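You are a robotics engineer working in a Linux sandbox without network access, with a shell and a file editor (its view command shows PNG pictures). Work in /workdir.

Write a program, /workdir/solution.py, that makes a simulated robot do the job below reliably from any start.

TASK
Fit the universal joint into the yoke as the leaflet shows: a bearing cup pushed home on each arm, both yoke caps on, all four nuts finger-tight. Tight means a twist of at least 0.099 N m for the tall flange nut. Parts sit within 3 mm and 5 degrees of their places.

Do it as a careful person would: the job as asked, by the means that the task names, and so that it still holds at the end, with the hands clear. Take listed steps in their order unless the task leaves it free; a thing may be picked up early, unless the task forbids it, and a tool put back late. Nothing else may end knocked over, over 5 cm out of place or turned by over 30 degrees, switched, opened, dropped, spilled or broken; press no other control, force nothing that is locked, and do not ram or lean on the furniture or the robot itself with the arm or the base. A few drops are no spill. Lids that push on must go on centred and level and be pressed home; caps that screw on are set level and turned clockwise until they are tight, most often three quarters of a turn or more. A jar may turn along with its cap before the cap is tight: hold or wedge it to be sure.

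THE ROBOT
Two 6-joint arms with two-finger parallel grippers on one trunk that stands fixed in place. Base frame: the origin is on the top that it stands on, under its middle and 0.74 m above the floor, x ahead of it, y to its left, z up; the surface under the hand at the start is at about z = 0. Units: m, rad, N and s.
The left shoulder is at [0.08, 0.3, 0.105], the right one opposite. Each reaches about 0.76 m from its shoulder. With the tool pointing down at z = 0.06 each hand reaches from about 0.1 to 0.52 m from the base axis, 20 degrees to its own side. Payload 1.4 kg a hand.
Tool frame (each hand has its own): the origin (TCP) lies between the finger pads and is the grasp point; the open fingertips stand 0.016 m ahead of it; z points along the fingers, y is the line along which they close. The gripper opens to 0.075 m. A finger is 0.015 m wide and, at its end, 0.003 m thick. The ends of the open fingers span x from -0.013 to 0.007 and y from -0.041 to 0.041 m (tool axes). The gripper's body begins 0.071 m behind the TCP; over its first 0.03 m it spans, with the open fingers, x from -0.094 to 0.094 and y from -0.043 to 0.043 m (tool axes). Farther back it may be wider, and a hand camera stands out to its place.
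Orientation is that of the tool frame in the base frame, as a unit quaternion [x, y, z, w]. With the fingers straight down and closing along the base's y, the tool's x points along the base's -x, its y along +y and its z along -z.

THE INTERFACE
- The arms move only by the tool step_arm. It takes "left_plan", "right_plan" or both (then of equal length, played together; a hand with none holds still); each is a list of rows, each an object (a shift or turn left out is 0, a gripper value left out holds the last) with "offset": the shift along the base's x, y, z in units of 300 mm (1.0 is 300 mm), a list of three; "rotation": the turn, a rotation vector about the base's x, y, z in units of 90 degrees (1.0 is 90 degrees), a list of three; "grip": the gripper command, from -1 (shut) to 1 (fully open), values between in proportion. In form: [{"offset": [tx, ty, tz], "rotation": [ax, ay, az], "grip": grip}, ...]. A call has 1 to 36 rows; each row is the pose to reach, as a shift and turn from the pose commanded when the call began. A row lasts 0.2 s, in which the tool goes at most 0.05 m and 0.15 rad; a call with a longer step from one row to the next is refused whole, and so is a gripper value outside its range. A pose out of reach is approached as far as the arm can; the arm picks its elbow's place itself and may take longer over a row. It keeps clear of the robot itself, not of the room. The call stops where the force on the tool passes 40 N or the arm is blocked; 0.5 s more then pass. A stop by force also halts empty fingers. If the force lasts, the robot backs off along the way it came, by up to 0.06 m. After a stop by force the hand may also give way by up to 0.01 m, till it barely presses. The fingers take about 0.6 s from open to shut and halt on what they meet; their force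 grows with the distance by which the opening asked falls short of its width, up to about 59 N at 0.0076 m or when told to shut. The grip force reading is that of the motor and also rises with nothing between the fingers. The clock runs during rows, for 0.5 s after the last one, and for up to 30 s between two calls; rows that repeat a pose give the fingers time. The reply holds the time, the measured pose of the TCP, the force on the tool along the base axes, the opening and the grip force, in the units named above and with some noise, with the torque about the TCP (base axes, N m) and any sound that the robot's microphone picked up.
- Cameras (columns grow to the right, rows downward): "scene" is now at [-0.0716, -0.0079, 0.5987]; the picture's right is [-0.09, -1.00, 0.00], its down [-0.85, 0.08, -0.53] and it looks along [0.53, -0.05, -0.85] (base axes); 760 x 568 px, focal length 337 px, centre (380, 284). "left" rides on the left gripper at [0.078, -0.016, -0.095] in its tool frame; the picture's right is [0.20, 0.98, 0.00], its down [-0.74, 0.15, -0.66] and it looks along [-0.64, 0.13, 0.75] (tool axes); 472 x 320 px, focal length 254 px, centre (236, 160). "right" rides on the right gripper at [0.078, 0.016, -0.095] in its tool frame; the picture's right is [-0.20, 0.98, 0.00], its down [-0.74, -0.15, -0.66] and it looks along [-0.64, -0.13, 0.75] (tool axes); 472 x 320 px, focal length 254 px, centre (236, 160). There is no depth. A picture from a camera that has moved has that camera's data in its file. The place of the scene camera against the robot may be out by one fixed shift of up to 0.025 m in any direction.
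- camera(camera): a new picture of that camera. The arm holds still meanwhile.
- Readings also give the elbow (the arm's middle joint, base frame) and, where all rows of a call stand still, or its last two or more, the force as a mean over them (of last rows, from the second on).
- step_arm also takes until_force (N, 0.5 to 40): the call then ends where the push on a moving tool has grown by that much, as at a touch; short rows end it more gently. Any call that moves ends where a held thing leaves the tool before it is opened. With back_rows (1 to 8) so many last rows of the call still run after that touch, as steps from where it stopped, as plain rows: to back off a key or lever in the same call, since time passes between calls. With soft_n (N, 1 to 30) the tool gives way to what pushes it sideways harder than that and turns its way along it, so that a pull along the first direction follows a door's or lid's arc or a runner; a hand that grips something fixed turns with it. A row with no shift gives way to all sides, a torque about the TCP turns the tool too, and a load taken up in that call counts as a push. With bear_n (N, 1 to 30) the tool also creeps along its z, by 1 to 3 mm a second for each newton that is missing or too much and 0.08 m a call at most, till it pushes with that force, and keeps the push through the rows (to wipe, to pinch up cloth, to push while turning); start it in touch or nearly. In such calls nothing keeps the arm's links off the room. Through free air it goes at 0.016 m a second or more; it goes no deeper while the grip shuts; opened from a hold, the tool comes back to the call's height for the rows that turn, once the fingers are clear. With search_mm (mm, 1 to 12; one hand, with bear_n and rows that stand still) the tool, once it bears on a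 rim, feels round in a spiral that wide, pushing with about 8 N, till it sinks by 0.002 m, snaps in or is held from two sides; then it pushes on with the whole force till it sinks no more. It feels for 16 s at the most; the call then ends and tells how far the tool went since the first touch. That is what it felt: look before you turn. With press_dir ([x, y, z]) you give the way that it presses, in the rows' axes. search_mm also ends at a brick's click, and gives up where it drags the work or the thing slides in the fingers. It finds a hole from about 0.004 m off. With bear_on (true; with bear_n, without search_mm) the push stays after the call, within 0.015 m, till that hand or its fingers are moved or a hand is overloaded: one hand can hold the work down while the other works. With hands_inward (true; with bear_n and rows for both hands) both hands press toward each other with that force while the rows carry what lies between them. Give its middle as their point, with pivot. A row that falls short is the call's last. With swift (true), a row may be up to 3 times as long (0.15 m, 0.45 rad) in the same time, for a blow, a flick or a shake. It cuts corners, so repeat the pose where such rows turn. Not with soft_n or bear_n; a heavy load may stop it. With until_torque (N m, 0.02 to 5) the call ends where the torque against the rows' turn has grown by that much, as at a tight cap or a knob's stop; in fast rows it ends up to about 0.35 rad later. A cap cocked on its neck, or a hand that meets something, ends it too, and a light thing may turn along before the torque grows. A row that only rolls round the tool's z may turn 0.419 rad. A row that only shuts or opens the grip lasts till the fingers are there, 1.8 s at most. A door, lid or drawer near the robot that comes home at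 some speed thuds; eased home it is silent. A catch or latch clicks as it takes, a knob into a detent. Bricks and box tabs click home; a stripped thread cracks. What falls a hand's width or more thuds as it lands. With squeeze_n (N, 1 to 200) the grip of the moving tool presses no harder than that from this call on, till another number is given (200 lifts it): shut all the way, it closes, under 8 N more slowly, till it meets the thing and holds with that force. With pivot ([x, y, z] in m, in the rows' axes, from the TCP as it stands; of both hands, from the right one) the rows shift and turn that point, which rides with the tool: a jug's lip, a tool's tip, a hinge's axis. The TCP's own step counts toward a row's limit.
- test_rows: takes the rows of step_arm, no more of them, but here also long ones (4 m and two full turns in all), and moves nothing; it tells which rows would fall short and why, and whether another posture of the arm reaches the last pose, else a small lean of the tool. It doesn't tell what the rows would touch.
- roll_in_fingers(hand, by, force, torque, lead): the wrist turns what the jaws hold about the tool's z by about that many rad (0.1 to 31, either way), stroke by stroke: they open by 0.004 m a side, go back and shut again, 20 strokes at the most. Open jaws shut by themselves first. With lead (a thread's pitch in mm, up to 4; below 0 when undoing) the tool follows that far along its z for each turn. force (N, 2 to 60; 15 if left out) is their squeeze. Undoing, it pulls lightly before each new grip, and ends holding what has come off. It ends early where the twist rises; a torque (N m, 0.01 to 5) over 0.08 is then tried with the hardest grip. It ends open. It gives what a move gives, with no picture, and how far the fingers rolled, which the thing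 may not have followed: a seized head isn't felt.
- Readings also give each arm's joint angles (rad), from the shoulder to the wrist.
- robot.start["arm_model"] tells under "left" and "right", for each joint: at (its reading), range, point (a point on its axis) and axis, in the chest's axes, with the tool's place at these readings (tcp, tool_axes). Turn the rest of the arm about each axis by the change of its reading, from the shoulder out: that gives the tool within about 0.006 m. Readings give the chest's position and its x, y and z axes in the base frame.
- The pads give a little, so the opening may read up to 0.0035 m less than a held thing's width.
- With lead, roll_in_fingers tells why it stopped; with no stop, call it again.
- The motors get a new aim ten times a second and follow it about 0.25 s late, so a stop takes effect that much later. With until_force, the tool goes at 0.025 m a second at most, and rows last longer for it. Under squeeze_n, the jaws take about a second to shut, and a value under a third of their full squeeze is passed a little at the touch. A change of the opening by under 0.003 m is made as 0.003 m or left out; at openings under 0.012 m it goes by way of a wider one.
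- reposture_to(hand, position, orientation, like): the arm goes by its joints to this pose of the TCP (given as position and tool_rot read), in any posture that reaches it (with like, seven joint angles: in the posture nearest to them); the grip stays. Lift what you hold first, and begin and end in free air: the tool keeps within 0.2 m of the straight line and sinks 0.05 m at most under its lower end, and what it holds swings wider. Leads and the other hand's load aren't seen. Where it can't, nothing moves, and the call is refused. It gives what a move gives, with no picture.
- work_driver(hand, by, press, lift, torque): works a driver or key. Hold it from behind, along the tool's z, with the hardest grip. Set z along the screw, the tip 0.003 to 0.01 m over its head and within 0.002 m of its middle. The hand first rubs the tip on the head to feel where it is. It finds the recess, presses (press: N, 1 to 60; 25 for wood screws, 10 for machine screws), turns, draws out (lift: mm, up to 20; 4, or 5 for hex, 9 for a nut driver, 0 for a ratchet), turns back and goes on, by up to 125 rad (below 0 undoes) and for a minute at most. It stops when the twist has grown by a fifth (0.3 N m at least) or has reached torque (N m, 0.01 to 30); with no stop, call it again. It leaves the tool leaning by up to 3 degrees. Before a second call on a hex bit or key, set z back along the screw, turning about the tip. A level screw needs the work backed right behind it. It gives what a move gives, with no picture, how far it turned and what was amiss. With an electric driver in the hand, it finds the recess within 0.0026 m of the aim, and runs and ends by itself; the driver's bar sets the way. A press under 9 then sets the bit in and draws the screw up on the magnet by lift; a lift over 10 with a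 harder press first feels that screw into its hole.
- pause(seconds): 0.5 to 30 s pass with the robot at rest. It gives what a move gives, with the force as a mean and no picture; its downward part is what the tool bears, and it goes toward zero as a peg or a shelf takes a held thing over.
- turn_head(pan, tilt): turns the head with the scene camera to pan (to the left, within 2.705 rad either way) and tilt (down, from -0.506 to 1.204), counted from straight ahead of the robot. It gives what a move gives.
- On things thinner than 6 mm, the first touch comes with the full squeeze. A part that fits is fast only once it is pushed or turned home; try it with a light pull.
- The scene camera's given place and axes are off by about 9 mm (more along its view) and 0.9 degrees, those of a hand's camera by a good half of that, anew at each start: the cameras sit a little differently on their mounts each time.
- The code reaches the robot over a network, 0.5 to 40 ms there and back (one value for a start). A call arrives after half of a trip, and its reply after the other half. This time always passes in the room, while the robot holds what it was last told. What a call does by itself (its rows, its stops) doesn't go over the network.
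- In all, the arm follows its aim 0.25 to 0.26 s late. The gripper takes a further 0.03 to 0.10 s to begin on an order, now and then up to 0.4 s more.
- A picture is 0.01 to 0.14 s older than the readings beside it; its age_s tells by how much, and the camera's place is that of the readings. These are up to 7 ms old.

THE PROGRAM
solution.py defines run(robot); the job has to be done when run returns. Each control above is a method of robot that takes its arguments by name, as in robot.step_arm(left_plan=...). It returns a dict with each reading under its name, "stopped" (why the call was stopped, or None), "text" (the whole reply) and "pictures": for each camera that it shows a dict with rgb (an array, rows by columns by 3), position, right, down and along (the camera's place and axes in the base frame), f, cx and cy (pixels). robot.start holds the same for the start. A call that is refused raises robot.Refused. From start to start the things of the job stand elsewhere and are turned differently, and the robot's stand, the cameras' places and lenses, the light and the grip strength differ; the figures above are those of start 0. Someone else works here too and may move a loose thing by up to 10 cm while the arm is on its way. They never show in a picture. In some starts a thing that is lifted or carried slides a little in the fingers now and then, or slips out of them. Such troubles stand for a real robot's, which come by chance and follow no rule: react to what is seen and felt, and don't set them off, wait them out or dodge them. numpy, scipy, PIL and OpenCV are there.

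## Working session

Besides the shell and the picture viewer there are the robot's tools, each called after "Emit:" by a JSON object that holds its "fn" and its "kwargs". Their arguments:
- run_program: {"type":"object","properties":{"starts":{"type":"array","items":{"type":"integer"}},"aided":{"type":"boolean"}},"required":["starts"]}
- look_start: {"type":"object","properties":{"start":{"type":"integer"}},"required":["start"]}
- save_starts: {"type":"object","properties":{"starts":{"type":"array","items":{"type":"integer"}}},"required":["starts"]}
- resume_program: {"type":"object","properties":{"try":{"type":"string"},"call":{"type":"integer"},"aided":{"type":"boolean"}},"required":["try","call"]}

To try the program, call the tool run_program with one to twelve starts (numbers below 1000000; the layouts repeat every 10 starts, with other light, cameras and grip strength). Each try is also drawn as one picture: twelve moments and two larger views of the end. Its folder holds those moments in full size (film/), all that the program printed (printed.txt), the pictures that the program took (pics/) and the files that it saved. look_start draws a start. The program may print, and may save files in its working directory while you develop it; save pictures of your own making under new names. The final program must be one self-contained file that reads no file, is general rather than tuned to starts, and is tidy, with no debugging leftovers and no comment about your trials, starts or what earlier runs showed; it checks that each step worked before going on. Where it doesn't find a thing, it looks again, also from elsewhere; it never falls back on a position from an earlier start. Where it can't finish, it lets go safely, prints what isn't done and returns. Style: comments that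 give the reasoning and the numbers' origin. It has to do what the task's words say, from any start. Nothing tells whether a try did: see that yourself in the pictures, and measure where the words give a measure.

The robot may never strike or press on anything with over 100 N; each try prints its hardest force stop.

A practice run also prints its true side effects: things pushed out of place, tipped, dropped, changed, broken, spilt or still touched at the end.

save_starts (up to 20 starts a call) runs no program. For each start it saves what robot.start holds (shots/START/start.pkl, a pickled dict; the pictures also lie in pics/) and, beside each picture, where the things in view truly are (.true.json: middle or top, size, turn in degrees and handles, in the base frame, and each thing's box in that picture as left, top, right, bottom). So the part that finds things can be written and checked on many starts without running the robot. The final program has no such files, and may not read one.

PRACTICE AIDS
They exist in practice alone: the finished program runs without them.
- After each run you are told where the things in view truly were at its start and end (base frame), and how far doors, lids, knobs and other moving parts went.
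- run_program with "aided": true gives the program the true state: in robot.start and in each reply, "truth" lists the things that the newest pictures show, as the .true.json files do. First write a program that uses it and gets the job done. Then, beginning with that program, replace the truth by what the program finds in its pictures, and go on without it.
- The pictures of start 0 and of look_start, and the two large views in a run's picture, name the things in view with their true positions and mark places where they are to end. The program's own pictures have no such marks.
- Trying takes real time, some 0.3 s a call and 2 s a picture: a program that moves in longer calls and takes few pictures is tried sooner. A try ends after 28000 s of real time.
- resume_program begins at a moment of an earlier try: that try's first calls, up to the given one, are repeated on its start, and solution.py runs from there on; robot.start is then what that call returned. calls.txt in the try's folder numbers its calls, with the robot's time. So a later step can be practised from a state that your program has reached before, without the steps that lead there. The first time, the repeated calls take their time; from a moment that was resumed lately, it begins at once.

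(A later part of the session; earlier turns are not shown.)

```bash
cd /workdir && cat src/job.py
```

```text
# ---------------------------------------------------------------- the job

NUT_HOME = 91.5 * MM        # the height of a nut's middle when it is down on the cap
NEARLY_HOME = NUT_HOME + 3 * MM     # pictures give that height to 1.5 mm; a crossed thread would jam 6 mm up
PITCH = 1.25 * MM           # of the M8 studs
TIGHT = 0.15                # N m at which a stroke stops: half as much again as the task asks
ROUND_NUT = 0.022           # an opening that leaves 4 mm beside its corners
BEARING = 10                # N upward that tell of a touch; the joints' friction gives 3 that way
OVER_NUT = pose(0.014 * EZ)     # from a grip on a nut to where the tips are 6 mm above it
ON_LINE = 6.5 * MM          # how far beside its way in a part may seem to be: 3 mm tried aside, and as much unseen


def plan_of_work(yoke):
    """The leaflet's steps: the spider, the cups in the saddles, the free cups, the caps, the nuts crosswise."""
    centre, circling, sideways = yoke @ AXIS, [1.5 * EX, 1.5 * EY], [2.7 * EY, 0 * EZ]
    yield Goal("the spider", SPIDERS, centre, EZ, lead=15, catch=2, shorts=[0], sway=circling)
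    for k, arm in zip((0, 2, 1, 3), ("first saddle", "second saddle", "first free arm", "second free arm")):
        seat = centre @ spin(k * 90 * DEG * EZ) @ lying_at(32.3 * MM * EX, math.pi)
        catch, shorts = (8, [0, 3, 6]) if k % 2 else (10, [0, 3, 6, 9])
        yield Goal(f"the cup of the {arm}", CUPS, seat, -EX, lead=20, catch=catch, shorts=shorts, sway=sideways)
    for side, name in ((1, "first"), (-1, "second")):
        seat = centre @ lying_at(np.array([side * STUD_X, 0, CAP_HEIGHT / 2]) * MM, math.pi / 2)
        yield Goal(f"the {name} cap", CAPS, seat, EZ, lead=35, catch=12, shorts=[0, 3, 6], sway=circling)
    for a, b, name in ((1, 1, "first"), (-1, -1, "second"), (1, -1, "third"), (-1, 1, "fourth")):
        seat = yoke @ pose(np.array([a * STUD_X, b * STUD_Y, STUD_TOP + 2]) * MM)      # where its thread takes
        yield Goal(f"the {name} nut", NUTS, seat, EZ, lead=8, catch=2.5, shorts=[0], sway=circling)


def in_pads(planned, place, share=1.0):
    """Between the pads a part can only slide and turn in their plane."""
    return nudged(planned, share * gap(planned, place) * [1, 0, 1, 0, 1, 0])


def apart(A, B, lever):
    """How far two poses differ, with a turn counted at the end of a lever."""
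    return size(gap(A, B) * [1, 1, 1, lever, lever, lever])


class Fitter(Scout):
    """Brings the parts to their places."""

    def __init__(self, robot):
        super().__init__(robot)
        self.goals, self.steps, self.goal, self.planner = [], [], None, None
        self.hint = None        # where the part in work was last, once it is out of sight
        self.taken = None       # the held part's pose in the hand when it was gripped, or when it last slid
        self.misfits = 0        # how often it would not go in

    # ---- measuring

    @property
    def seat(self):
        """A cup's place follows the spider, which has a millimetre of play; in a saddle it follows half way."""
        goal, spider = self.goal, self.goals[0]
        if goal.kind is not CUPS:
            return goal.seat
        on_arm = spider.thing.place @ inverse(spider.seat) @ goal.seat
        in_saddle = abs(goal.seat[:3, 0] @ self.bench.yoke[:3, 0]) > 0.5
        place = goal.seat[:3, 3] + (on_arm - goal.seat)[:3, 3] * [1, 1, 0] * (0.5 if in_saddle else 1.0) + 0.3 * MM * EZ
        return pose(place, goal.seat[:3, :3] if in_saddle else lying_at(place, heading(on_arm[:3, 0]))[:3, :3])

    @property
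    def way_out(self):
        return self.seat[:3, :3] @ self.goal.way_out

    def standing_out(self, place):
        return float((place - self.seat)[:3, 3] @ self.way_out)

    def on_line(self, place):
        return size(np.cross((place - self.seat)[:3, 3], self.way_out)) < ON_LINE

    def follow_spider(self, picture):
        spider = self.goals[0]
        if self.goal.kind is CUPS and picture.tied:
            match = picture.fit(single(SPIDER), spider.thing.place, spider.seat, belief([1, 1, 0.3], [0.5, 0.5, 3]),
                                self.bench.assembly(spider.thing) + self.carried(picture))
            if match.share > 0.45 and match.count > 50:
                spider.thing.place = match.place

    def spider_is_askew(self):
        """Till a cup holds it, a push on its arm may turn it. At 3.5 degrees the arm's chamfer misses a cup in the saddle."""
        spider = self.goals[0]
        return self.goal.kind is CUPS and len(self.bench.fitted) == 1 and abs(gap(spider.seat, spider.thing.place)[5]) > 3.5 * DEG

    def measure(self, picture, distances):
        """The pose of a part that is on its way in, about so far from its seat; None if it isn't there."""
        goal, seat, along = self.goal, self.seat, np.abs(self.goal.way_out)
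        pieces, others = single(goal.kind.shape), self.bench.assembly(goal.thing)
        firmness = belief(0.7 + 3 * along, 2 + 10 * along * (goal.kind is NUTS), seat[:3, :3])
        turns = (-20, 0, 20) if goal.kind is NUTS else (0,)
        starts = [seat @ pose(goal.way_out * distance) @ spin(angle * DEG * EZ) for distance in distances for angle in turns]
        matches = [picture.fit(pieces, start, start, firmness, others, reaches=(3, 2, 2))
                   for _, start in picture.search(pieces, starts, 2, others)[:3]]
        match = max(matches, key=lambda one: one.share, default=None)
        if match is None or match.count < 30:
            return None
        score = picture.slide(picture.template(pieces, match.place, others), 0)[0]
        merit = match.share - picture.shows_through(goal.kind.shape, match.place, others) + 2 * score
        return match.place if merit > 0.45 else None

    def check(self):
        """Look where the part truly is; gives how far it stands out. One that is not there is to be found anew.

        Where two pushes seem to have done nothing, the view may mislead, so the next ones are from new sides.
        """
        goal, point = self.goal, self.seat[:3, 3]
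        self.visits = self.visits if goal.pushes > 1 else []
        lowest = NUT_HOME - point[2] if goal.kind is NUTS else 0
        for _ in range(4):
            picture = self.visit(point + 0.012 * EZ, goal.thing, self.way_out)
            if picture is None or not picture.tied:
                continue
            self.follow_spider(picture)
            place = self.measure(picture, np.arange(lowest, goal.lead, 1.5 * MM))
            if place is not None:
                goal.thing.place = place
                return self.standing_out(place)
        self.bench.fitted.remove(goal.thing)
        goal.thing, goal.pushes = None, 0
        self.lose_track(point)
        raise Trouble(f"{goal.name} is not in its place")

    def lose_track(self, point, radius=0.14):
        """Someone may have moved a part by 0.1 m, or it may have rolled."""
        self.hint = point * [1, 1, 0]
        self.forget(point, radius)

    def confirm(self, picture, thing):
        """From over a part it shows best which way round it lies."""
        seen = None if thing is self.goal.rejected else self.bench.identify(picture, thing.place[:3, 3])
        if seen is None or size((seen.place - thing.place)[:2, 3]) > 0.015:
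            return
        if seen.kind is not thing.kind or min(apart(thing.place, seen.place @ S, 0.03) for S in seen.kind.symmetries) > 0.025:
            self.bench.loose.remove(thing)
            self.bench.enter(seen)
            raise Trouble(f"the {thing.kind.name} does not lie as it seemed to")

    def relocate(self, picture, thing, place, radius, least_merit):
        """A loose part's pose as this picture has it, if it lies within so many metres of where it seemed to."""
        merit, match = self.bench.locate(picture, thing.kind, place, radius, spread=0.7 * radius / MM, tries=3)
        if merit < least_merit:
            self.lose_track(thing.place[:3, 3])
            self.bench.chart(picture)
            raise Trouble(f"the {thing.kind.name} is no longer where it was")
        thing.place = settled(match.place, thing.place)
        return match.place

    def watch(self):
        """A picture with a part in the hand: is it still there, and has it slid?

        Pictures tell little along the line of sight, so the pose at the grip keeps a pull on the estimate.
        """
        hand, held = self.busy, self.held
        picture = self.look(hand)
        if hand.width < 0.006:
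            self.note_loss(picture.tool @ held.place)
            raise Trouble(f"the {held.kind.name} has slipped out of the fingers")
        pieces, others, axes = single(held.kind.shape), self.bench.assembly(), picture.tool[:3, :3]
        expected, firmness = picture.tool @ in_pads(self.taken, held.place, 0.6), belief([1.5, 0.3, 1.5], [0.7, 1.5, 0.7], axes)
        match = picture.fit(pieces, picture.tool @ held.place, expected, firmness, others)
        if match.share < 0.7:
            starts = [nudged(expected, np.r_[axes[:, 2] * z, axes[:, 1] * angle * DEG])
                      for z in (-0.004, 0, 0.004, 0.008) for angle in range(-60, 61, 10)]
            for _, start in picture.search(pieces, starts, 10, others, level=False)[:4]:
                start = picture.tool @ in_pads(self.taken, inverse(picture.tool) @ start)
                other = picture.fit(pieces, start, start, firmness, others)
                match = other if other.share > match.share + 0.08 else match
        if held.kind is NUTS and match.share < 0.8:     # one that lay on its side may have its flange at the other end
            start = nudged(match.place, np.r_[0, 0, 0, math.pi * axes[:, 1]])
            other = picture.fit(pieces, start, start, firmness, others)
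            match = other if other.share > max(0.8, match.share + 0.15) else match
        if match.share > 0.3:
            held.place = inverse(picture.tool) @ match.place
        if apart(self.taken, held.place, 0.025) > 0.004:
            self.taken = in_pads(self.taken, held.place)
        self.follow_spider(picture)
        return picture

    def note_loss(self, place):
        """A part that is lost close to its seat may have stayed in it."""
        kind, self.held = self.held.kind, None
        if self.on_line(place) and abs(self.standing_out(place)) < self.goal.lead + 0.012:
            self.goal.thing = Thing(kind, self.seat)
            self.bench.fitted.append(self.goal.thing)
        else:
            self.lose_track(place[:3, 3])

    # ---- taking

    def withdraw(self, hand, distance=0.025):
        """Out along the fingers as far as the arm lets it, and a little up."""
        place = hand.chain.tool(hand.aimed())
        for share in (1, 0.5):
            away = pose(0.003 * EZ) @ place @ pose(-share * distance * EZ)
            if hand.margin(hand.chain.solve(away)) > 0:
                hand.glide(away, pressing=True, rest=1)
                return

    def pick(self):
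        thing = self.find(self.goal.kind, self.hint)
        choice = self.planner.pick(thing)
        if choice.cost > 2 * STOP_COST + 2:
            choice = self.planner.shove(thing, choice)
        hand, planned = choice.hand, thing.place
        if not np.isfinite(choice.cost):
            if thing is self.goal.rejected:
                raise DeadEnd(f"the {thing.kind.name} can't be taken out again")
            self.bench.loose.remove(thing)
            self.hint = thing.place[:3, 3]
            self.inspect(self.hint, thing.kind)     # from another side more of its surroundings may show
            raise NoRoom(f"there is no way to take the {thing.kind.name}")
        if not hand.calibrated:
            self.planner = None
            return self.calibrate(hand)
        if choice.grasp is None:
            return self.shove(thing, choice)
        self.go(hand, HOVER @ thing.place @ choice.grasp, min(choice.width + self.goal.spare(thing), OPENING))
        picture = self.look(hand)
        self.confirm(picture, thing)
        place = self.relocate(picture, thing, planned, 0.02, 0.7)
        if apart(planned, thing.place, 0.03) > 0.008:
            return self.bench.clear_round(thing)        # the grasp is to be chosen anew
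        for height in (0.012, 0, 0, 0, 0, 0):
            ending = hand.glide(pose(height * EZ) @ place @ choice.grasp, pace=0.01)
            if ending or hand.reading("ft_force")[2] > BEARING:
                self.withdraw(hand)
                raise Trouble(ending or "the hand met something")
            place = self.relocate(self.look(hand), thing, place, 0.004, 0.45)       # the fingers shade it now
            miss = (inverse(hand.place) @ place @ choice.grasp)[:3, 3]
            if size(miss * [1, 0.4, 1]) < 0.9 * MM:     # along y the pads centre the part
                break
        self.grip(hand, thing, choice.width)
        self.taken, self.misfits = in_pads(inverse(choice.grasp), inverse(hand.place) @ place), 0
        self.held = Thing(thing.kind, self.taken)
        self.bench.loose.remove(thing)
        hand.glide(HOVER @ hand.place, pace=0.008)

    def shove(self, thing, choice):
        """Push a part into the open, slowly so that it does not roll on; there it is looked for anew."""
        hand = choice.hand
        self.go(hand, HOVER @ choice.place, 0.0)
        self.look(hand)
        self.lose_track(thing.place[:3, 3] + choice.short / 2, SHOVE)
        ending = (hand.glide(choice.place, pace=0.008) or hand.glide(pose(choice.short) @ choice.place, pace=0.004, pressing=True)
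                  or hand.glide(pose(0.9 * choice.short) @ choice.place, pressing=True, rest=0))
        hand.glide(HOVER @ hand.place, pressing=True)
        if ending:
            raise Trouble(ending)
        self.inspect(thing.place[:3, 3] + choice.short, thing.kind)

    def grip(self, hand, thing, width):
        """At 30 N the pads give by 0.3 to 1 mm. A wider reading means that they hold more, such as a cup's cradle."""
        hand.open_to(0, squeeze_n=30)
        if not -3.5 * MM < hand.width - width < (0 if thing.kind is CUPS else 2.2 * MM):
            hand.open_to(min(width + self.goal.spare(thing), OPENING))
            self.withdraw(hand)
            self.lose_track(thing.place[:3, 3])
            raise Trouble(f"the fingers did not close on the {thing.kind.name} as they should")
        if thing.kind is not NUTS:
            hand.open_to(0, squeeze_n=50)

    # ---- putting

    def let_go(self, spare):
        """The wrist is soft and would spring up, so first the part's weight is handed over to what it rests on."""
        hand = self.busy
        hand.press(hand.place, -self.held.kind.weight * EZ)
        thing, self.held = Thing(self.held.kind, hand.place @ self.held.place), None
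        hand.open_to(min(hand.width + spare + MM, OPENING))
        self.withdraw(hand)
        return thing

    def put(self, aside=False):
        """A part that twice would not go in is put down, to be looked at and taken anew."""
        self.watch()
< truncated 26 characters >ner.put(self.busy, inverse(self.held.place), self.busy.width + MM, aside or self.misfits > 1)
        if not np.isfinite(choice.cost):
            raise NoRoom(f"there is no way to put the {self.held.kind.name} anywhere")
        (self.put_down if choice.short is None else self.insert)(choice)

    def has_slid(self, planned):
        return apart(planned, self.held.place, 0.025) > 0.003

    def put_down(self, choice):
        hand, planned = self.busy, self.held.place
        self.go(hand, HOVER @ choice.place @ inverse(planned))
        self.watch()
        if self.has_slid(planned):
            return
        lowest = min(carry(choice.place, self.held.kind.shape.corners)[:, 2].min(), 0)
        for height in (0.006, -1.5 * MM):       # a little into the bench, so that it is sure to be down
            ending = hand.glide(pose((height - lowest) * EZ) @ choice.place @ inverse(self.held.place), pace=0.008)
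            if ending or (height > 0 and hand.reading("ft_force")[2] > BEARING):
                hand.glide(HOVER @ hand.place)
                self.forget(choice.place[:3, 3], 0.03)
                raise Trouble(f"the {self.held.kind.name} met something on its way down")
        thing = self.let_go(SPARE)
        thing.place = thing.kind.at_rest(thing.place)
        self.bench.enter(thing)
        self.hint = thing.place[:3, 3]
        self.room.failures.append(self.errand)      # to take it the same way again would lead round in a circle

    def holding(self, choice, distance, aside):
        """The tool's pose with the part so far out of its seat, and a little aside."""
        return pose(self.way_out * distance + aside) @ self.seat @ choice.place @ inverse(self.held.place)

    def insert(self, choice):
        """Line the part up just outside its place and work it in.

        If it stays on a rim, it most likely sits nearer to the camera than it seems to, or farther from it;
        a cup most of all, since it has no corners.
        """
        goal, hand, planned = self.goal, self.busy, self.held.place
        self.go(hand, self.holding(choice, goal.lead + 0.008, 0))
        sight = np.cross(self.way_out, np.cross(hand.place[:3, :3] @ SIGHT, self.way_out))
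        for aside in (np.outer([0, -1, 1, -2, 2], sight) * (1.6 if goal.kind is CUPS else 0.9) + 0.7 * EZ) * MM:
            if self.spider_is_askew():
                self.misfits = 2
                raise Trouble("the spider has turned aside")
            if not self.line_up(choice, aside, planned):
                return
            if self.work_in(choice, aside) < goal.catch and self.on_line(hand.place @ self.held.place):
                goal.thing = self.let_go(SLACK)
                goal.thing.place = goal.thing.place @ inverse(choice.place)
                return self.bench.fitted.append(goal.thing)
            hand.glide(self.holding(choice, goal.lead + 0.007, aside), pace=0.008, pressing=True)
        self.misfits += 1
        raise Trouble(f"{goal.name} does not go in")

    def line_up(self, choice, aside, planned):
        """By sight, and along the way in, so that the joints' friction acts as it will later. False if the part slid."""
        tied = self.watch().tied
        for distance in (0.004, 0.002, 0, 0, 0):
            if self.has_slid(planned):
                return False
            self.busy.glide(self.holding(choice, self.goal.lead + distance, aside), pace=0.008)
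            picture = self.watch()
            tied |= picture.tied
            miss = gap(picture.tool @ self.held.place, self.holding(choice, self.goal.lead, aside) @ self.held.place)
            if distance == 0 and size(np.cross(miss[:3], self.way_out)) < 0.7 * MM and size(np.cross(miss[3:], self.way_out)) < 1.5 * DEG:
                break
        if tied and self.on_line(picture.tool @ self.held.place):
            return True
        self.misfits += 1
        if not tied:
            raise Trouble("the yoke does not show from here")
        self.busy.glide(HOVER @ self.busy.place)        # it may hang on a stud
        raise Trouble(f"the {self.held.kind.name} does not get into line")

    def work_in(self, choice, aside):
        """Sway the part in, step by step; gives how far it then stands out.

        The wrist yields 2 to 5 mm to a newton, so where the part lags, some force is added. A part that
        comes down on a stud stays where it first touches, so it is to get there without swaying.
        """
        goal, out, force, stride = self.goal, self.goal.lead, 0, 6.5 * MM
        for step in range(10):
            target = max(out - stride, choice.short - 2 * MM)
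            sway = goal.sway @ self.seat[:3, :3].T * (1 + force / 8) * (step > 0 or goal.kind is CUPS)
            ending = self.busy.press(self.holding(choice, target, aside), -force * self.way_out, sway, pressing=step > 0)
            before, out = out, self.standing_out(self.watch().tool @ self.held.place)
            stuck = before - out < MM or (not force and out - target > 2.5 * MM)
            if ending or out < min(choice.short + 1.2 * MM, goal.catch - 0.8 * MM) or (stuck and (out < goal.catch or force == 4)):
                break
            force += 2 * stuck
            stride = MM if stuck else before - out if force else max(6.5 * MM, goal.lead - out)
        return out

    # ---- bringing home

    def push(self, force):
        """Push the part in with the tips of the shut fingers."""
        goal, out = self.goal, self.way_out
        face = self.seat @ pose(goal.way_out * (goal.kind.shape.corners @ goal.way_out).max(),
                                turn(np.cross(goal.way_out, EX) * math.pi / 2))
        back = pose(out * (max(self.standing_out(goal.thing.place), 0) + 0.005))
        ends = face @ PUSHES
        best = cheapest(Choice(cost + 0.5 * (hand is not self.busy) + 2 * (not hand.calibrated), hand, place=end)
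                        for hand in self.hands
                        for cost, end in zip(self.room.risk(hand, np.array([ends, back @ ends]), 0.0, goal.thing).max(0), ends))
        hand = best.hand
        if not np.isfinite(best.cost):
            raise NoRoom(f"the fingers can't get behind {goal.name}")
        if not hand.calibrated:
            return self.calibrate(hand)
        self.go(hand, pose(out * 0.004) @ back @ best.place, 0.0)
        self.look(hand)
        hand.glide(back @ best.place)
        if not hand.glide(best.place, pace=0.003, rest=0, pressing=True):
            hand.press(best.place, -out * force)
        hand.glide(back @ best.place, pace=0.005, rest=0, pressing=True)
        goal.pushes += 1
        goal.thing.place = self.seat

    def stroke(self, hand):
        """The cost, the start and the length (rad) of the longest clear clockwise stroke from a grip on two flats.

        The tips stand 1.7 mm below the nut's middle. Far out, the wrist's range calls for a little lean.
        """
        nut, angles, choices = self.goal.thing, np.arange(-12, 36) * 15 * DEG, []
        for pitch, cost in ((0, 0.0), (7 * DEG, 0.5)):
            grasp = pose(-1.7 * MM * EZ, hanging(0, pitch)) @ pose(-FINGER_SKIN[0] * EZ)
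            tools = np.array([nut.place @ spin(-angle * EZ) @ grasp for angle in angles])
            risks = self.room.risk(hand, np.array([tools, OVER_NUT @ tools]), ROUND_NUT, nut).max(0)
            choices += [Choice(cost + 0.3 * risks[first:last + 1].max() + 6 / (last - first), hand, place=tools[first],
                               short=angles[last] - angles[first])
                        for first in range(0, 24, 4) for last in range(first + 3, first + 16)]
        return cheapest(choices)

    def note_nut(self, place):
        """On its stud a nut has only a height and a yaw."""
        self.goal.thing.place = lying_at([*self.goal.seat[:2, 3], place[2, 3]], heading(place[:3, 0]))

    def poise(self, hand):
        """Turn the open fingers back above the nut, and look how it stands. Gives the next stroke."""
        nut, stroke = self.goal.thing, self.stroke(hand)
        if np.isfinite(stroke.cost):
            hand.roll(OVER_NUT @ stroke.place)
            match = self.look(hand).fit(single(NUT), nut.place, nut.place, belief([0.7, 0.7, 1.5], [1, 1, 10]), self.bench.assembly(nut))
            if match.share > 0.4:
                self.note_nut(match.place)
            stroke = self.stroke(hand)
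        if not np.isfinite(stroke.cost):
            raise NoRoom(f"there is no room to turn {self.goal.name}")
        return stroke

    def turn_nut(self, hand, stroke):
        """One stroke, from above the nut to above it. Gives how far it went, and whether the torque stopped it."""
        nut, turned, ending = self.goal.thing, 0.0, None
        hand.glide(OVER_NUT @ stroke.place, stroke.place, pace=0.007)
        if size((hand.place - stroke.place)[:3, 3]) < 3.5 * MM:     # else a finger stands on the nut
            hand.open_to(0, squeeze_n=30)
        if 11.5 * MM < hand.width < 15.5 * MM:                      # 13 mm over the flats, 15 over the corners
            sinking, before = 0.8 * MM + stroke.short / (2 * math.pi) * PITCH, hand.joints[5]
            shares = [*np.linspace(0, 1, 1 + round(stroke.short / (15 * DEG)))[1:], 1]
            path = [hand.chain.solve(nudged(nut.place, -share * np.r_[sinking * EZ, stroke.short * EZ]) @ inverse(nut.place) @ stroke.place)
                    for share in shares]
            ending = hand.run(path, pressing=True, until_torque=TIGHT, swift=bool(nut.place[2, 3] > NEARLY_HOME))
            turned = abs(hand.joints[5] - before)
            self.note_nut(nudged(nut.place, -turned * np.r_[PITCH / (2 * math.pi) * EZ, EZ]))
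        hand.open_to(ROUND_NUT)
        hand.run([hand.chain.solve(OVER_NUT @ hand.chain.tool(hand.aimed()))] * 2, pressing=True)
        return turned, "torque" in (ending or "")

    def screw(self):
        """Turn the nut down stroke by stroke. It is tight when it is down and twice refuses the torque."""
        goal, nut = self.goal, self.goal.thing
        self.note_nut(nut.place)
        stroke = min(map(self.stroke, self.hands), key=lambda stroke: stroke.cost + (not stroke.hand.calibrated))
        hand, due, refusals, misses = stroke.hand, nut.place[2, 3], 0, 0
        if not np.isfinite(stroke.cost):
            raise NoRoom(f"no hand can turn {goal.name}")
        if not hand.calibrated:
            return self.calibrate(hand)
        self.go(hand, OVER_NUT @ stroke.place, ROUND_NUT)
        stroke = self.poise(hand)
        while refusals < 2:
            if nut.place[2, 3] - due > 3 * MM or misses > 3:
                raise Trouble(f"{goal.name} does not follow the fingers")
            turned, refused = self.turn_nut(hand, stroke)
            refusals = refusals + 1 if refused and turned < 12 * DEG else int(refused)
            due, misses = due - turned / (2 * math.pi) * PITCH, misses + (turned < 30 * DEG and not refused)
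            stroke = self.poise(hand)
        if nut.place[2, 3] > NEARLY_HOME:
            raise Trouble(f"{goal.name} jams before it is down")
        self.settle(lying_at([*goal.seat[:2, 3], NUT_HOME], heading(nut.place[:3, 0])))

    def settle(self, place):
        self.goal.thing.place, self.goal.done = place, True
        self.bench.firm.append(self.goal.thing)

    def finish(self):
        """Home is within half of the task's 3 mm; after more and harder pushes, within all of it."""
        goal, out = self.goal, self.check()
        home = out < np.clip(1 + 0.5 * goal.pushes, 1.5, 3) * MM
        if goal.kind is NUTS:
            self.screw()
        elif home and goal.kind is CAPS:
            self.settle(goal.seat)
        elif home and (goal.pushes or goal.kind is SPIDERS):
            goal.done = True
        elif goal.pushes < 5:
            self.push(8 + 4 * goal.pushes)
        else:
            raise DeadEnd(f"{goal.name} does not go home")

    # ---- the whole

    def achieve(self, goal):
        """Each step goes by what is in the hand and in the yoke, so after a trouble the work goes on from there.

        Where there is no room, or the work drags on beyond the usual dozen steps, ever closer poses are put up with.
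        """
        self.goal, self.planner, self.hint = goal, None, None
        self.room.failures, self.room.stoppages, self.visits = [], [], []
        goal.done, troubles, cramped = False, 0, 0
        for step in range(70):
            self.room.leeway = min(0.6 * cramped + 0.05 * max(step - 12, 0), 3) * MM
            try:
                if goal.thing:
                    self.finish()
                elif self.spider_is_askew() and not self.held:
                    return self.take_back(self.goals[0])
                else:
                    self.planner = self.planner or Planner(self.room, goal, self.seat)
                    (self.put if self.held else self.pick)()
                if goal.done:
                    return
            except Trouble as trouble:
                print(f"Working on {goal.name}: {trouble}.")
                troubles, self.planner = troubles + 1, None
                if troubles > 15:
                    break
                if isinstance(trouble, NoRoom):
                    cramped += 1
                elif self.errand:
                    self.room.failures.append(self.errand)
        raise DeadEnd(f"{goal.name} takes too many steps")

    def take_back(self, goal):
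        """Count a fitted part as loose, so that it is taken and set anew."""
        self.bench.fitted.remove(goal.thing)
        self.bench.loose.append(goal.thing)
        goal.rejected, goal.thing, goal.done = goal.thing, None, False
        self.steps.insert(0, goal)

    def work(self):
        """Work on one cup may shift another, so they are looked at again before the caps hide them, and at the end."""
        if self.bench is None:
            self.survey()
            self.goals = list(plan_of_work(self.bench.yoke))
            self.steps = self.goals[:5] + self.goals[1:4] + self.goals[5:] + self.goals[3:5]
        for _ in range(len(self.steps) + 8):
            if self.steps:
                self.achieve(self.steps[0])
                self.steps = self.steps[self.steps[0].done:]

    def leave(self):
        """Put down what is in the hand, and get the hands clear."""
        for _ in range(6):
            try:
                if not self.held:
                    return self.park()
                self.planner = Planner(self.room, self.goal, self.seat)
                self.put(aside=True)
            except Trouble as trouble:
                print(f"Clearing up: {trouble}.")


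def run(robot):
    fitter = Fitter(robot)
    try:
        fitter.work()
    except (Trouble, DeadEnd) as trouble:
        print(f"Stopped: {trouble}.")
    fitter.leave()
    missing = [goal.name for goal in fitter.goals if not goal.done] if fitter.goals else ["all of it"]
    print("Not done: " + ", ".join(missing) + "." if missing else "The joint is fitted and the nuts are tight.")
```

```bash
cd /workdir && cat src/plan.py
```

```text
# ---------------------------------------------------------------- room to move

class Room:
    """The arms among the things. One works at a time, while the other waits."""

    def __init__(self, hands, bench):
        self.hands, self.bench = hands, bench
        self.failures = []      # (hand, tool pose) that did not get the work on
        self.stoppages = []     # the balls of an arm where a move of it was stopped
        self.leeway = 0.0       # by how much a pose may brush things; the wrist is soft, and yields to a light touch
        self.chance = np.random.default_rng(0)

    def frame(self, hand):
        """The robot's standing parts as rods (end, end, radius): the mast with its foot, and the arms' feet.

        They are 5 to 10 mm fuller than they look, since the arm's own control ends a move about there.
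        """
        middle = hand.chain.base - hand.told_base
        rods = [(middle, (0, 0, -10), (0, 0, 30), 62), (middle, (-4, 0, 40), (-4, 0, 83), 47), (middle, (0, 0, 104), (-160, 0, 560), 28)]
        for foot in (middle + one.told_base for one in self.hands):
            rods += [(foot, (6, -76, 42), (6, 76, 42), 43), (foot, (0, 0, 60), (0, 0, 105), 50)]
        return [(origin + np.array(a) * MM, origin + np.array(b) * MM, radius * MM) for origin, a, b, radius in rods]

    def parked(self, hand):
        """The other arm as rods. It may be 5 degrees off its readings, so they grow fuller toward its hand."""
        other = self.hands[hand is self.hands[0]]
        (_, shoulder, elbow, end, wrist, _), axes, tool = other.chain.hinges(other.from_motors(other.home))
        corner = elbow + 0.17 * (end - elbow) - 0.2 * np.cross(axes[2], end - elbow)
        body, tips, camera = carry(tool, [(-0.044, 0, -0.07), (0, 0, -0.01), other.mount[:3, 3]])
        return [(shoulder, elbow, 0.072), (corner, end, 0.09), (wrist, wrist - 0.083 * axes[4], 0.08),
                (end, body, 0.1), (body, tips, 0.11), (body, camera, 0.07)]

    def outline(self):
        """Balls that cover the robot in a picture, with a berth for what is not known of its pose."""
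        balls = [(centre, radius + 0.025) for a, b, radius in self.frame(self.hands[0]) if b[2] < 0.2 for centre in np.linspace(a, b, 3)]
        for hand in self.hands:
            (centres,), radii = hand.balls(hand.joints)
            balls += zip(centres, radii + 0.04)
        return balls

    def clearance(self, hand, joints, width, load=None, without=None):
        """For each posture: the least distance of the arm, its fingers and a load (shape, pose in the hand)."""
        hinges, _, tools = hand.chain.hinges(np.reshape(joints, (-1, 6)))
        centres, radii = hand.balls(joints, width)
        skin = finger_points(width)
        if load:
            skin = np.vstack([skin, carry(load[1], load[0].corners[::1 + len(load[0].corners) // 60])])
        points = np.concatenate([carry_each(tools, skin), centres], 1)
        radii = np.r_[np.zeros(len(skin)), radii]
        room = self.bench.distance(points.reshape(-1, 3), without).reshape(points.shape[:2]) - radii
        some = np.r_[0:len(skin):5, len(skin):len(radii) - 4]       # not the upper arm, which starts in its own foot
        own = [segment_distance(points[:, some], a, b) - radius - radii[some] for a, b, radius in self.frame(hand) + self.parked(hand)]
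        some, shoulder, elbow = some[:-7], hinges[:, 1, None], hinges[:, 2, None]
        own += [segment_distance(points[:, some], shoulder, end) - radius - radii[some] for end, radius in ((shoulder, 0.053), (elbow, 0.038))]
        own += [np.linalg.norm(centres - stopped, axis=-1).max(1, keepdims=True) - 0.02 for stopped in self.stoppages]
        return np.min([room.min(1)] + [distance.min(1) for distance in own], axis=0)

    def waiting_posture(self, hand):
        """A hand waits out of the other's way, and so far from all things that it comes and goes without brushing them."""
        turns = grid(np.arange(-20, 60, 10) * np.sign(hand.chain.base[1]), (0, -12, -24), (0, -12, -24), [0], [0], [0]) * DEG
        ways = hand.motors + np.linspace(0, 1, 8)[:, None, None] * turns
        clear, margin = self.clearance(hand, ways, OPENING).reshape(8, -1), hand.margin(ways)
        free = (clear.min(0) >= np.minimum(clear[0], 0.02)) & (margin[-1] >= np.minimum(margin[0], 0.15))
        away = np.linalg.norm((hand.chain.tool(ways[-1]) - self.bench.yoke)[:, :2, 3], axis=1)
        merits = np.minimum(away, 0.33) + 3 * np.minimum(clear[-1], 0.04) - 0.05 * np.linalg.norm(turns, axis=1)
        return ways[-1, np.where(free, merits, -np.inf).argmax()]

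    def risk(self, hand, tools, widths, without=None, thorough=True):
        """What speaks against each tool pose: 1 for a berth of 1.2 mm; infinite where it can't be taken."""
        joints = hand.chain.solve(tools)
        margin, widths = hand.margin(joints), np.broadcast_to(widths, np.shape(tools)[:-2])
        risk = np.where(margin > LIMIT_BERTH, 0.05 / np.maximum(margin, LIMIT_BERTH), np.inf)
        risk += 4 * (joints[..., 0] * np.sign(hand.chain.base[1]) < -105 * DEG)     # the way there leads past the mast
        for width in np.unique(widths) if thorough else ():
            some = np.isfinite(risk) & (widths == width)
            if some.any():
                chunks = np.array_split(joints[some], 1 + some.sum() // 500)
                clear = np.concatenate([self.clearance(hand, chunk, width, without=without) for chunk in chunks]) + self.leeway
                risk[some] += np.where(clear > 0.4 * MM, 1.2 * MM / np.maximum(clear, 0.4 * MM), np.inf)
        for failed, place in self.failures if thorough else ():
            apart = np.linalg.norm((np.asarray(tools) - place)[..., :3, :] * [0.06, 0.06, 0.06, 1], axis=(-1, -2))
            risk += 1.5 * (failed is hand) * np.exp(-(apart / 0.04) ** 2)
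        return risk

    def route(self, hand, goal, width, load, berth):
        """Postures close together, and their clearances, from where the hand is to the goal; or None.

        The shortest way through random postures near the straight one and above it. A leg is only checked
        once a way uses it; if it is blocked, legs that pass near that spot become dearer. Near the two ends
        the way need not be clearer than they are.
        """
        start, chance = hand.joints, self.chance
        ends = hand.chain.tool(np.array([start, goal]))[:, :3, 3]
        ends_clear = self.clearance(hand, [start, goal], width, load)

        def spare(joints):
            clear = self.clearance(hand, joints, width, load)
            away = np.linalg.norm(hand.chain.tool(joints)[:, None, :3, 3] - ends, axis=-1)
            return clear, clear - np.minimum(berth, (ends_clear - MM + 7 * min(berth, 0.016) * away).min(1))

        def marked(joints):
            return np.c_[joints * [0.2, 0.15, 0.12, 0.08, 0.08, 0.05], hand.chain.tool(joints)[:, :3, 3]]

        shares = np.clip(chance.uniform(-0.5, 1.5, (400, 1)), 0, 1)
        noise = chance.normal(size=(400, 6)) * [0.15, 0.35, 0.35, 0.3, 0.1, 0.15] * chance.uniform(0.1, 1.3, (400, 1))
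        noise[::2, 1:3] = -1.5 * np.abs(noise[::2, 1:3])        # shoulder back and elbow open: both lift the hand
        raised = hand.chain.solve([pose(z * EZ) @ hand.chain.tool(end) for end in (start, goal) for z in (0.02, 0.05, 0.09)])
        nodes = np.vstack([raised[np.isfinite(raised).all(1)], start + shares * (goal - start) + noise])
        nodes = hand.from_motors(np.clip(hand.to_motors(nodes), *(hand.chain.limits + [[0.07], [-0.07]])))
        nodes = np.vstack([start, goal, nodes[spare(nodes)[1] > 0][:140]])
        marks = marked(nodes)
        lengths = np.linalg.norm(marks[:, None] - marks, axis=-1)
        costs, legs = lengths * (1 + 0.5 * lengths) + 0.08, {}
        for _ in range(150):
            total, before = dijkstra(costs, indices=1, return_predecessors=True)
            if not np.isfinite(total[0]):
                break
            a, way = 0, []
            while a != 1:
                b = before[a]
                if (a, b) not in legs:
                    joints = np.linspace(nodes[a], nodes[b], 2 + int(lengths[a, b] / 0.008))[1:]
                    clear, room = spare(joints)
                    if room.min() < 0:
                        passing = segment_distance(marked(joints)[room.argmin()], marks[:, None], marks)
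                        costs += (costs > 0) * 0.15 * np.exp(-(passing / 0.04) ** 2)
                        costs[a, b] = costs[b, a] = 0       # no leg
                        break
                    legs[a, b] = joints, clear
                way.append(legs[a, b])
                a = b
            else:
                return tuple(np.concatenate(column) for column in zip(*way))
        return None

    def way(self, hand, goal, width, load):
        berth = 0.016 if hand.calibrated else 0.04
        for share in (1, 0.5, 0.25):
            way = self.route(hand, goal, width, load, share * berth)
            if way:
                return way
        raise Trouble("there is no clear way")

    def follow(self, hand, joints, clear):
        """Go along a way, slowly where things are near. After a stop, go back some 60 mm of it.

        The arm comes to rest within 15 mm of its aim. If it stays farther off, it hangs on something.
        """
        places, rows, last = hand.chain.tool(joints), [], hand.place
        for k in range(len(joints) - 1):
            step, pace = gap(last, places[k + 1]), np.clip(clear[max(k - 3, 0):k + 5].min(), 0.012, 0.042)
            if size(step[:3]) > pace or size(step[3:]) > 0.138:
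                rows.append(joints[k])
                last = places[k]
        ending = hand.run(rows + [joints[-1]] * 2)
        if not ending and size((hand.place - places[-1])[:3, 3]) > 0.02:
            ending = "the arm is held back"
        if ending:
            self.stoppages.append(hand.balls(hand.joints)[0])
            reached = np.linalg.norm(joints - hand.joints, axis=1).argmin()
            hand.run(list(joints[reached::-3][:5]))
            raise Trouble(ending)

    def travel(self, hand, goal, width=None, load=None):
        """Go to a posture round all that is in the way. The fingers go to the width as soon as they have room for it."""
        def room_for_fingers(joints):
            return np.min([self.clearance(hand, joints, one) for one in np.linspace(hand.width, width, 5)], axis=0)

        if width is not None and abs(width - hand.width) > 2 * MM:
            if room_for_fingers(hand.joints)[0] < 5 * MM:
                joints, clear = self.way(hand, goal, hand.width, None)
                count = 1 + np.minimum(room_for_fingers(joints), 0.008).argmax()
                self.follow(hand, joints[:count], clear[:count])
            hand.open_to(width)
        self.follow(hand, *self.way(hand, goal, hand.width, load))

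    def views(self, hand, point, distances=(0.17, 0.21, 0.26)):
        """Tool poses whose camera has the point in the clear part of its picture, over the fingers; and costs.

        Near and steep views are best: in a flat one, things hide each other and seem to lie farther off.
        """
        ray = hand.mount[:3, :3] @ unit([0, -math.tan(16 * DEG), 1])
        options = grid(np.arange(0, 360, 20) * DEG, np.arange(-15, 46, 15) * DEG, np.arange(-40, 41, 20) * DEG, distances)
        axes = np.array([hanging(yaw, pitch) @ turn(lean * EX) for yaw, pitch, lean, _ in options])
        tools = np.array([pose(point - R @ (hand.mount[:3, 3] + ray * d), R) for R, d in zip(axes, options[:, 3])])
        costs = self.risk(hand, tools, OPENING, thorough=False) + 8 * (options[:, 3] - distances[0]) + 4 * (1 + (axes @ ray)[:, 2]) ** 2
        index = np.flatnonzero(np.isfinite(costs))
        if len(index):
            spare = self.clearance(hand, hand.chain.solve(tools[index]), OPENING) - (0.008 if hand.calibrated else 0.03)
            costs[index] += np.where(spare > 0, 0.006 / np.maximum(spare, 1e-4), np.inf)
        return tools[np.isfinite(costs)], costs[np.isfinite(costs)]


# ---------------------------------------------------------------- choosing grasps

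HOVER = pose(0.035 * EZ)        # from this far up a part is approached, and so far it is lifted
STOP_COST = 2.5                 # of putting a part down to take it anew
SHOVE = 0.06                    # how far a part is pushed along the bench when it lies too close to something
DEAD_COST = 25                  # of a stop from which no way goes on
GUESS = 1.0                     # what the things near a stop are taken to add to its risk, till it is examined
SPARE, SLACK = 0.014, 0.006     # how much wider than a part the fingers open on the bench, and in the yoke


class Goal:
    """A place in the yoke. The part comes in against the way out, which is given in the seat's frame.

    Distances along it (mm): at lead the part is still free, within catch it stays when let go, and
    the hand lets go at one of the shorts. On the way in it sways by so many mm along the seat's axes.
    """

    def __init__(self, name, kind, seat, way_out, lead, catch, shorts, sway):
        self.name, self.kind, self.seat, self.way_out = name, kind, seat, np.array(way_out, float)
        self.lead, self.catch, self.shorts, self.sway = lead * MM, catch * MM, np.array(shorts) * MM, np.array(sway) * MM
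        self.thing, self.pushes, self.done = None, 0, False     # the part in this place, once there is one
        self.rejected = None        # a part that lies wrongly in it, and is to be taken out

    def spare(self, thing):
        return SLACK if thing and thing is self.rejected else SPARE


class Choice:
    """A hand, its pose in the part's frame, and where the part is then: a pose, or a distance short of the seat."""

    def __init__(self, cost, hand=None, grasp=None, width=None, place=None, short=None):
        self.cost, self.hand, self.grasp, self.width, self.place, self.short = cost, hand, grasp, width, place, short


def cheapest(choices):
    return min(choices, key=lambda choice: choice.cost, default=Choice(np.inf))


def least(costs):
    """The index of the lowest cost in a table."""
    return np.unravel_index(np.argmin(costs), np.shape(costs))


class Planner:
    """The least risky way of a part to its seat: straight, or by stops on the bench where it is taken anew.

    Stops hand a part over to the other arm, turn it round, or turn it over. There are too many to examine
    them all, so they are judged by reach alone until the best way leads over them.
    """

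    def __init__(self, room, goal, seat):
        self.room, self.goal, self.kind, self.seat = room, goal, goal.kind, seat
        self.direct = np.array([self.seat_risks(hand, self.kind.grasps).min((0, 2)) for hand in room.hands])
        self.ahead = self.direct        # by hand and grasp, the cost still to come
        self.onward = None              # the same by stop
        self.spots = self.moves = self.stops = None
        self.table, self.examined = None, set()     # risks by hand, tilt, stop and grasp; and which are more than a guess

    def risks(self, hand, grasps, place, moves, spare, **options):
        """Risks by move (a level one, of the part at this place), by grasp and by the part's symmetry."""
        holds = place @ self.kind.symmetries @ grasps.poses[:, None]
        lowest = np.min(holds[..., 2, :] @ np.c_[finger_points(0), np.ones(2 * len(FINGER_SKIN))].T, axis=-1)
        slant, body = np.abs(holds[..., 2, 1]), hand.body(0.03)
        some = (holds[..., 2, 2] < -0.45) & (slant < 0.55) & (lowest > MM + slant * grasps.widths[:, None] / 2)
        some &= np.min(holds[..., 2, :3] @ body[:, :3].T + holds[..., 2, 3:] - body[:, 3], axis=-1) > MM
        widths = np.minimum(grasps.widths + spare, OPENING)[np.nonzero(some)[0]]
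        table = np.full((len(moves),) + some.shape, np.inf, np.float32)
        table[:, some] = self.room.risk(hand, np.array(moves)[:, None] @ holds[some], widths, **options)
        return table + 2.5 * slant.astype(np.float32) + grasps.costs[:, None].astype(np.float32) / 2

    def seat_risks(self, hand, grasps):
        """A cup that the camera sees square from the side shows its distance only to 4 mm: too roughly to go on its arm."""
        goal, out = self.goal, self.seat[:3, :3] @ self.goal.way_out
        risks = self.risks(hand, grasps, self.seat, [pose(out * d) for d in (*goal.shorts, goal.lead)], SLACK, without=goal.rejected)
        on_the_way = np.maximum.accumulate(risks[::-1])[:0:-1]
        side_on = np.exp(-(grasps.poses[:, :1, :3] @ SIGHT / 0.25) ** 2) * (self.kind is CUPS)
        return on_the_way + 0.04 * goal.shorts[:, None, None] / MM + 5 * side_on + 0.4 * (not hand.calibrated)

    def bench_risks(self, hand, grasps, place, without=None):
        """The yoke and what is in it may overhang the fingers' way down, and hide the part from the hand's camera."""
        heights = np.linspace(0, HOVER[2, 3], 4 if size((place - self.seat)[:2, 3]) < 0.12 else 2)
        risks = self.risks(hand, grasps, place, [pose(z * EZ) for z in heights], self.goal.spare(without), without=without).max(0)
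        some = np.isfinite(risks)
        eyes = (place @ self.kind.symmetries @ grasps.poses[:, None] @ hand.mount)[some][:, :3, 3]
        risks[some] += 3 * in_the_way(self.room.bench.assembly(), place[:3, 3], eyes, 0.004)
        return risks

    def pick(self, thing, place=None):
        """The grasp to begin with, for a part where it lies or at another place."""
        grasps, hands, place = self.kind.grasps, self.room.hands, thing.place if place is None else place
        risks = np.array([self.bench_risks(hand, grasps, place, thing) + 0.4 * (not hand.calibrated) for hand in hands])
        if np.min(risks + self.ahead[..., None]) > STOP_COST + 2:
            self.consider_stops()
        for _ in range(300):
            h, g, s = least(risks + self.ahead[..., None])
            if not np.isfinite(risks[h, g, s]) or self.holds_good(h, g):
                break
        return Choice(risks[h, g, s] + self.ahead[h, g], hands[h], self.kind.symmetries[s] @ grasps.poses[g], grasps.widths[g])

    def shove(self, thing, best):
        """A push along the bench after which a part is easier to take, if there is one that beats the best grasp."""
        room, corners, middle = self.room, carry(thing.place, self.kind.shape.corners), thing.place[:3, 3]
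        ground, skins, lanes = corners[:, 2].min(), carry_each(SHOVES, finger_points(0)), []
        for way in circle((0, 0, 0), EZ, SHOVE, 24, arc=(-7.5, 352.5)):
            swept = np.maximum(corners, (-9, -9, ground + 0.005)) + np.linspace(0.2, 1, 6)[:, None, None] * way
            if room.bench.distance(swept.reshape(-1, 3), thing).min() + room.leeway > MM:
                nearer = unit(way) @ unit(self.seat[:3, 3] - middle)
                lanes.append((STOP_COST + self.pick(thing, pose(way) @ thing.place).cost - 0.5 * nearer, way))
        for afterwards, way in sorted(lanes, key=lambda lane: lane[0]):
            if afterwards + 0.3 > best.cost:
                break
            # The tips start 4 mm up, and the foremost point of the fingers 6 mm behind the part.
            ahead = np.where(skins[..., 2] < corners[:, 2].max() - ground, skins @ unit(way), 0).max(1)
            back = ahead[ahead < 0.016, None] + 0.006 - ((corners - middle) @ unit(way)).min()
            tools = SHOVES[ahead < 0.016]
            tools[:, :3, 3] += np.r_[middle[:2], ground + 0.004] - back * unit(way)
            for hand in room.hands:
                risks = room.risk(hand, tools, 0.0) + 50 * (back[:, 0] - back.min()) + 1 + tools[:, 2, 2] + 0.4 * (not hand.calibrated)
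                some = np.argsort(risks)[:60]
                later = room.risk(hand, np.array([HOVER, pose(way / 2), pose(way)])[:, None] @ tools[some], 0.0, thing).max(0)
                best = cheapest([best] + [Choice(afterwards + cost, hand, place=tool, short=way)
                                          for cost, tool in zip((risks[some] + later) / 2, tools[some])])
        return best

    def consider_stops(self):
        """Clear spots near the yoke, 45 mm apart, with each rest and yaw."""
        if self.spots is not None:
            return
        bench, self.spots = self.room.bench, []
        clear = bench.cells[::3, ::3][(distance_from(bench.labels != GREEN) > self.kind.shape.reach + 0.022)[::3, ::3]] * [1, 1, 0]
        while len(clear) and len(self.spots) < 40:
            self.spots.append(clear[np.linalg.norm(clear - bench.yoke[:3, 3], axis=1).argmin()])
            clear = clear[np.linalg.norm(clear - self.spots[-1], axis=1) > 0.045]
        if self.spots:
            self.moves = [np.array([lying_at(spot, yaw) for spot in self.spots for yaw in np.arange(0, period, 30 * DEG)])
                          for _, period in self.kind.rests]
            self.stops = np.concatenate([moves @ rest for moves, (rest, _) in zip(self.moves, self.kind.rests)])
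            self.table = np.array([self.guesses(hand, self.kind.grasps) for hand in self.room.hands])
            self.reckon()

    def guesses(self, hand, grasps):
        """Risks by tilt, stop and grasp, for reach alone."""
        return np.array([np.concatenate([self.risks(hand, grasps.tilted(tilt), rest, moves, SPARE, thorough=False).min(2)
                                         for moves, (rest, _) in zip(self.moves, self.kind.rests)]) + 4 * abs(tilt) + GUESS
                         for tilt in self.kind.tilts])

    def stop_risks(self, hand, grasps, t, k):
        """Risks by grasp and symmetry for a tilt and a stop, with all that stands near."""
        return self.bench_risks(hand, grasps.tilted(self.kind.tilts[t]), self.stops[k]) + 4 * abs(self.kind.tilts[t])

    def reckon(self):
        """The costs to come, over up to three stops."""
        self.ahead, putting = self.direct, self.table.min(1)
        for _ in range(3):
            self.onward = (self.table[:, 0] + self.ahead[:, None]).min((0, 2)) + STOP_COST
            self.ahead = np.minimum(self.direct, (putting + self.onward[:, None]).min(1))

    def examine(self, h, t, k):
        """Replace a guess by the true risks. False if that was done before."""
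        if (h, t, k) in self.examined:
            return False
        self.examined.add((h, t, k))
        self.table[h, t, k] = self.stop_risks(self.room.hands[h], self.kind.grasps, t, k).min(1)
        self.reckon()
        return True

    def holds_good(self, h, g, left=3):
        """Whether the best way on with a hand and grasp rests on no guess. If it does, the first is examined."""
        if not left or self.ahead[h, g] >= self.direct[h, g]:
            return True
        t, k = least(self.table[h, :, :, g] + self.onward)
        return not self.examine(h, t, k) and self.leads_on(k, left - 1)

    def leads_on(self, k, left=2):
        """The same from a stop."""
        h, g = least(self.table[:, 0, k] + self.ahead)
        return not np.isfinite(self.onward[k]) or (not self.examine(h, 0, k) and self.holds_good(h, g, left))

    def put(self, hand, grasp, width, aside):
        """Where to bring a part that is held: to its seat, or to a stop. Aside: to a stop in any case."""
        held = Grasps([(grasp, round(width, 3), 0.0)])
        risks = self.seat_risks(hand, held)[:, 0]
        short, s = least(risks)
        best = Choice(np.inf if aside else risks[short, s], hand, place=self.kind.symmetries[s], short=self.goal.shorts[short])
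        if best.cost > STOP_COST + 1.5:
            self.consider_stops()
        if not self.spots:
            return best
        risks, places = self.guesses(hand, held)[..., 0], {}
        for _ in range(600):
            costs = risks + np.minimum(self.onward, DEAD_COST)
            t, k = least(costs)
            if costs[t, k] >= best.cost:
                break
            if (t, k) not in places:
                true = self.stop_risks(hand, held, t, k)[0]
                risks[t, k] = true.min()
                places[t, k] = self.stops[k] @ self.kind.symmetries[true.argmin()] @ spin(self.kind.tilts[t] * grasp[:3, 1])
            elif self.leads_on(k):
                return Choice(costs[t, k], hand, place=places[t, k])
        return best if np.isfinite(best.cost) else self.release(hand, grasp, width)

    def release(self, hand, grasp, width):
        """A part that fits no rest as it is held is let go of over a clear spot, with the tips 2 mm above it at the least."""
        choices, width = [], min(width + SPARE, OPENING)
        for yaw, pitch in grid(range(0, 360, 30), range(-30, 46, 15)) * DEG:
            place = pose(axes=hanging(yaw, pitch) @ grasp[:3, :3].T)
            bottom = carry(place, self.kind.shape.corners)[:, 2].min()
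            fall = max(bottom - carry(place @ grasp, finger_points(width))[:, 2].min() + 2 * MM, 0)
            places = np.array([pose(spot + (fall - bottom) * EZ) @ place for spot in self.spots])
            risks = self.room.risk(hand, np.array([places, HOVER @ places]) @ grasp, width).max(0)
            choices.append(Choice(DEAD_COST + risks.min() + 0.3 * fall / MM, hand, place=places[risks.argmin()]))
        return cheapest(choices)
```

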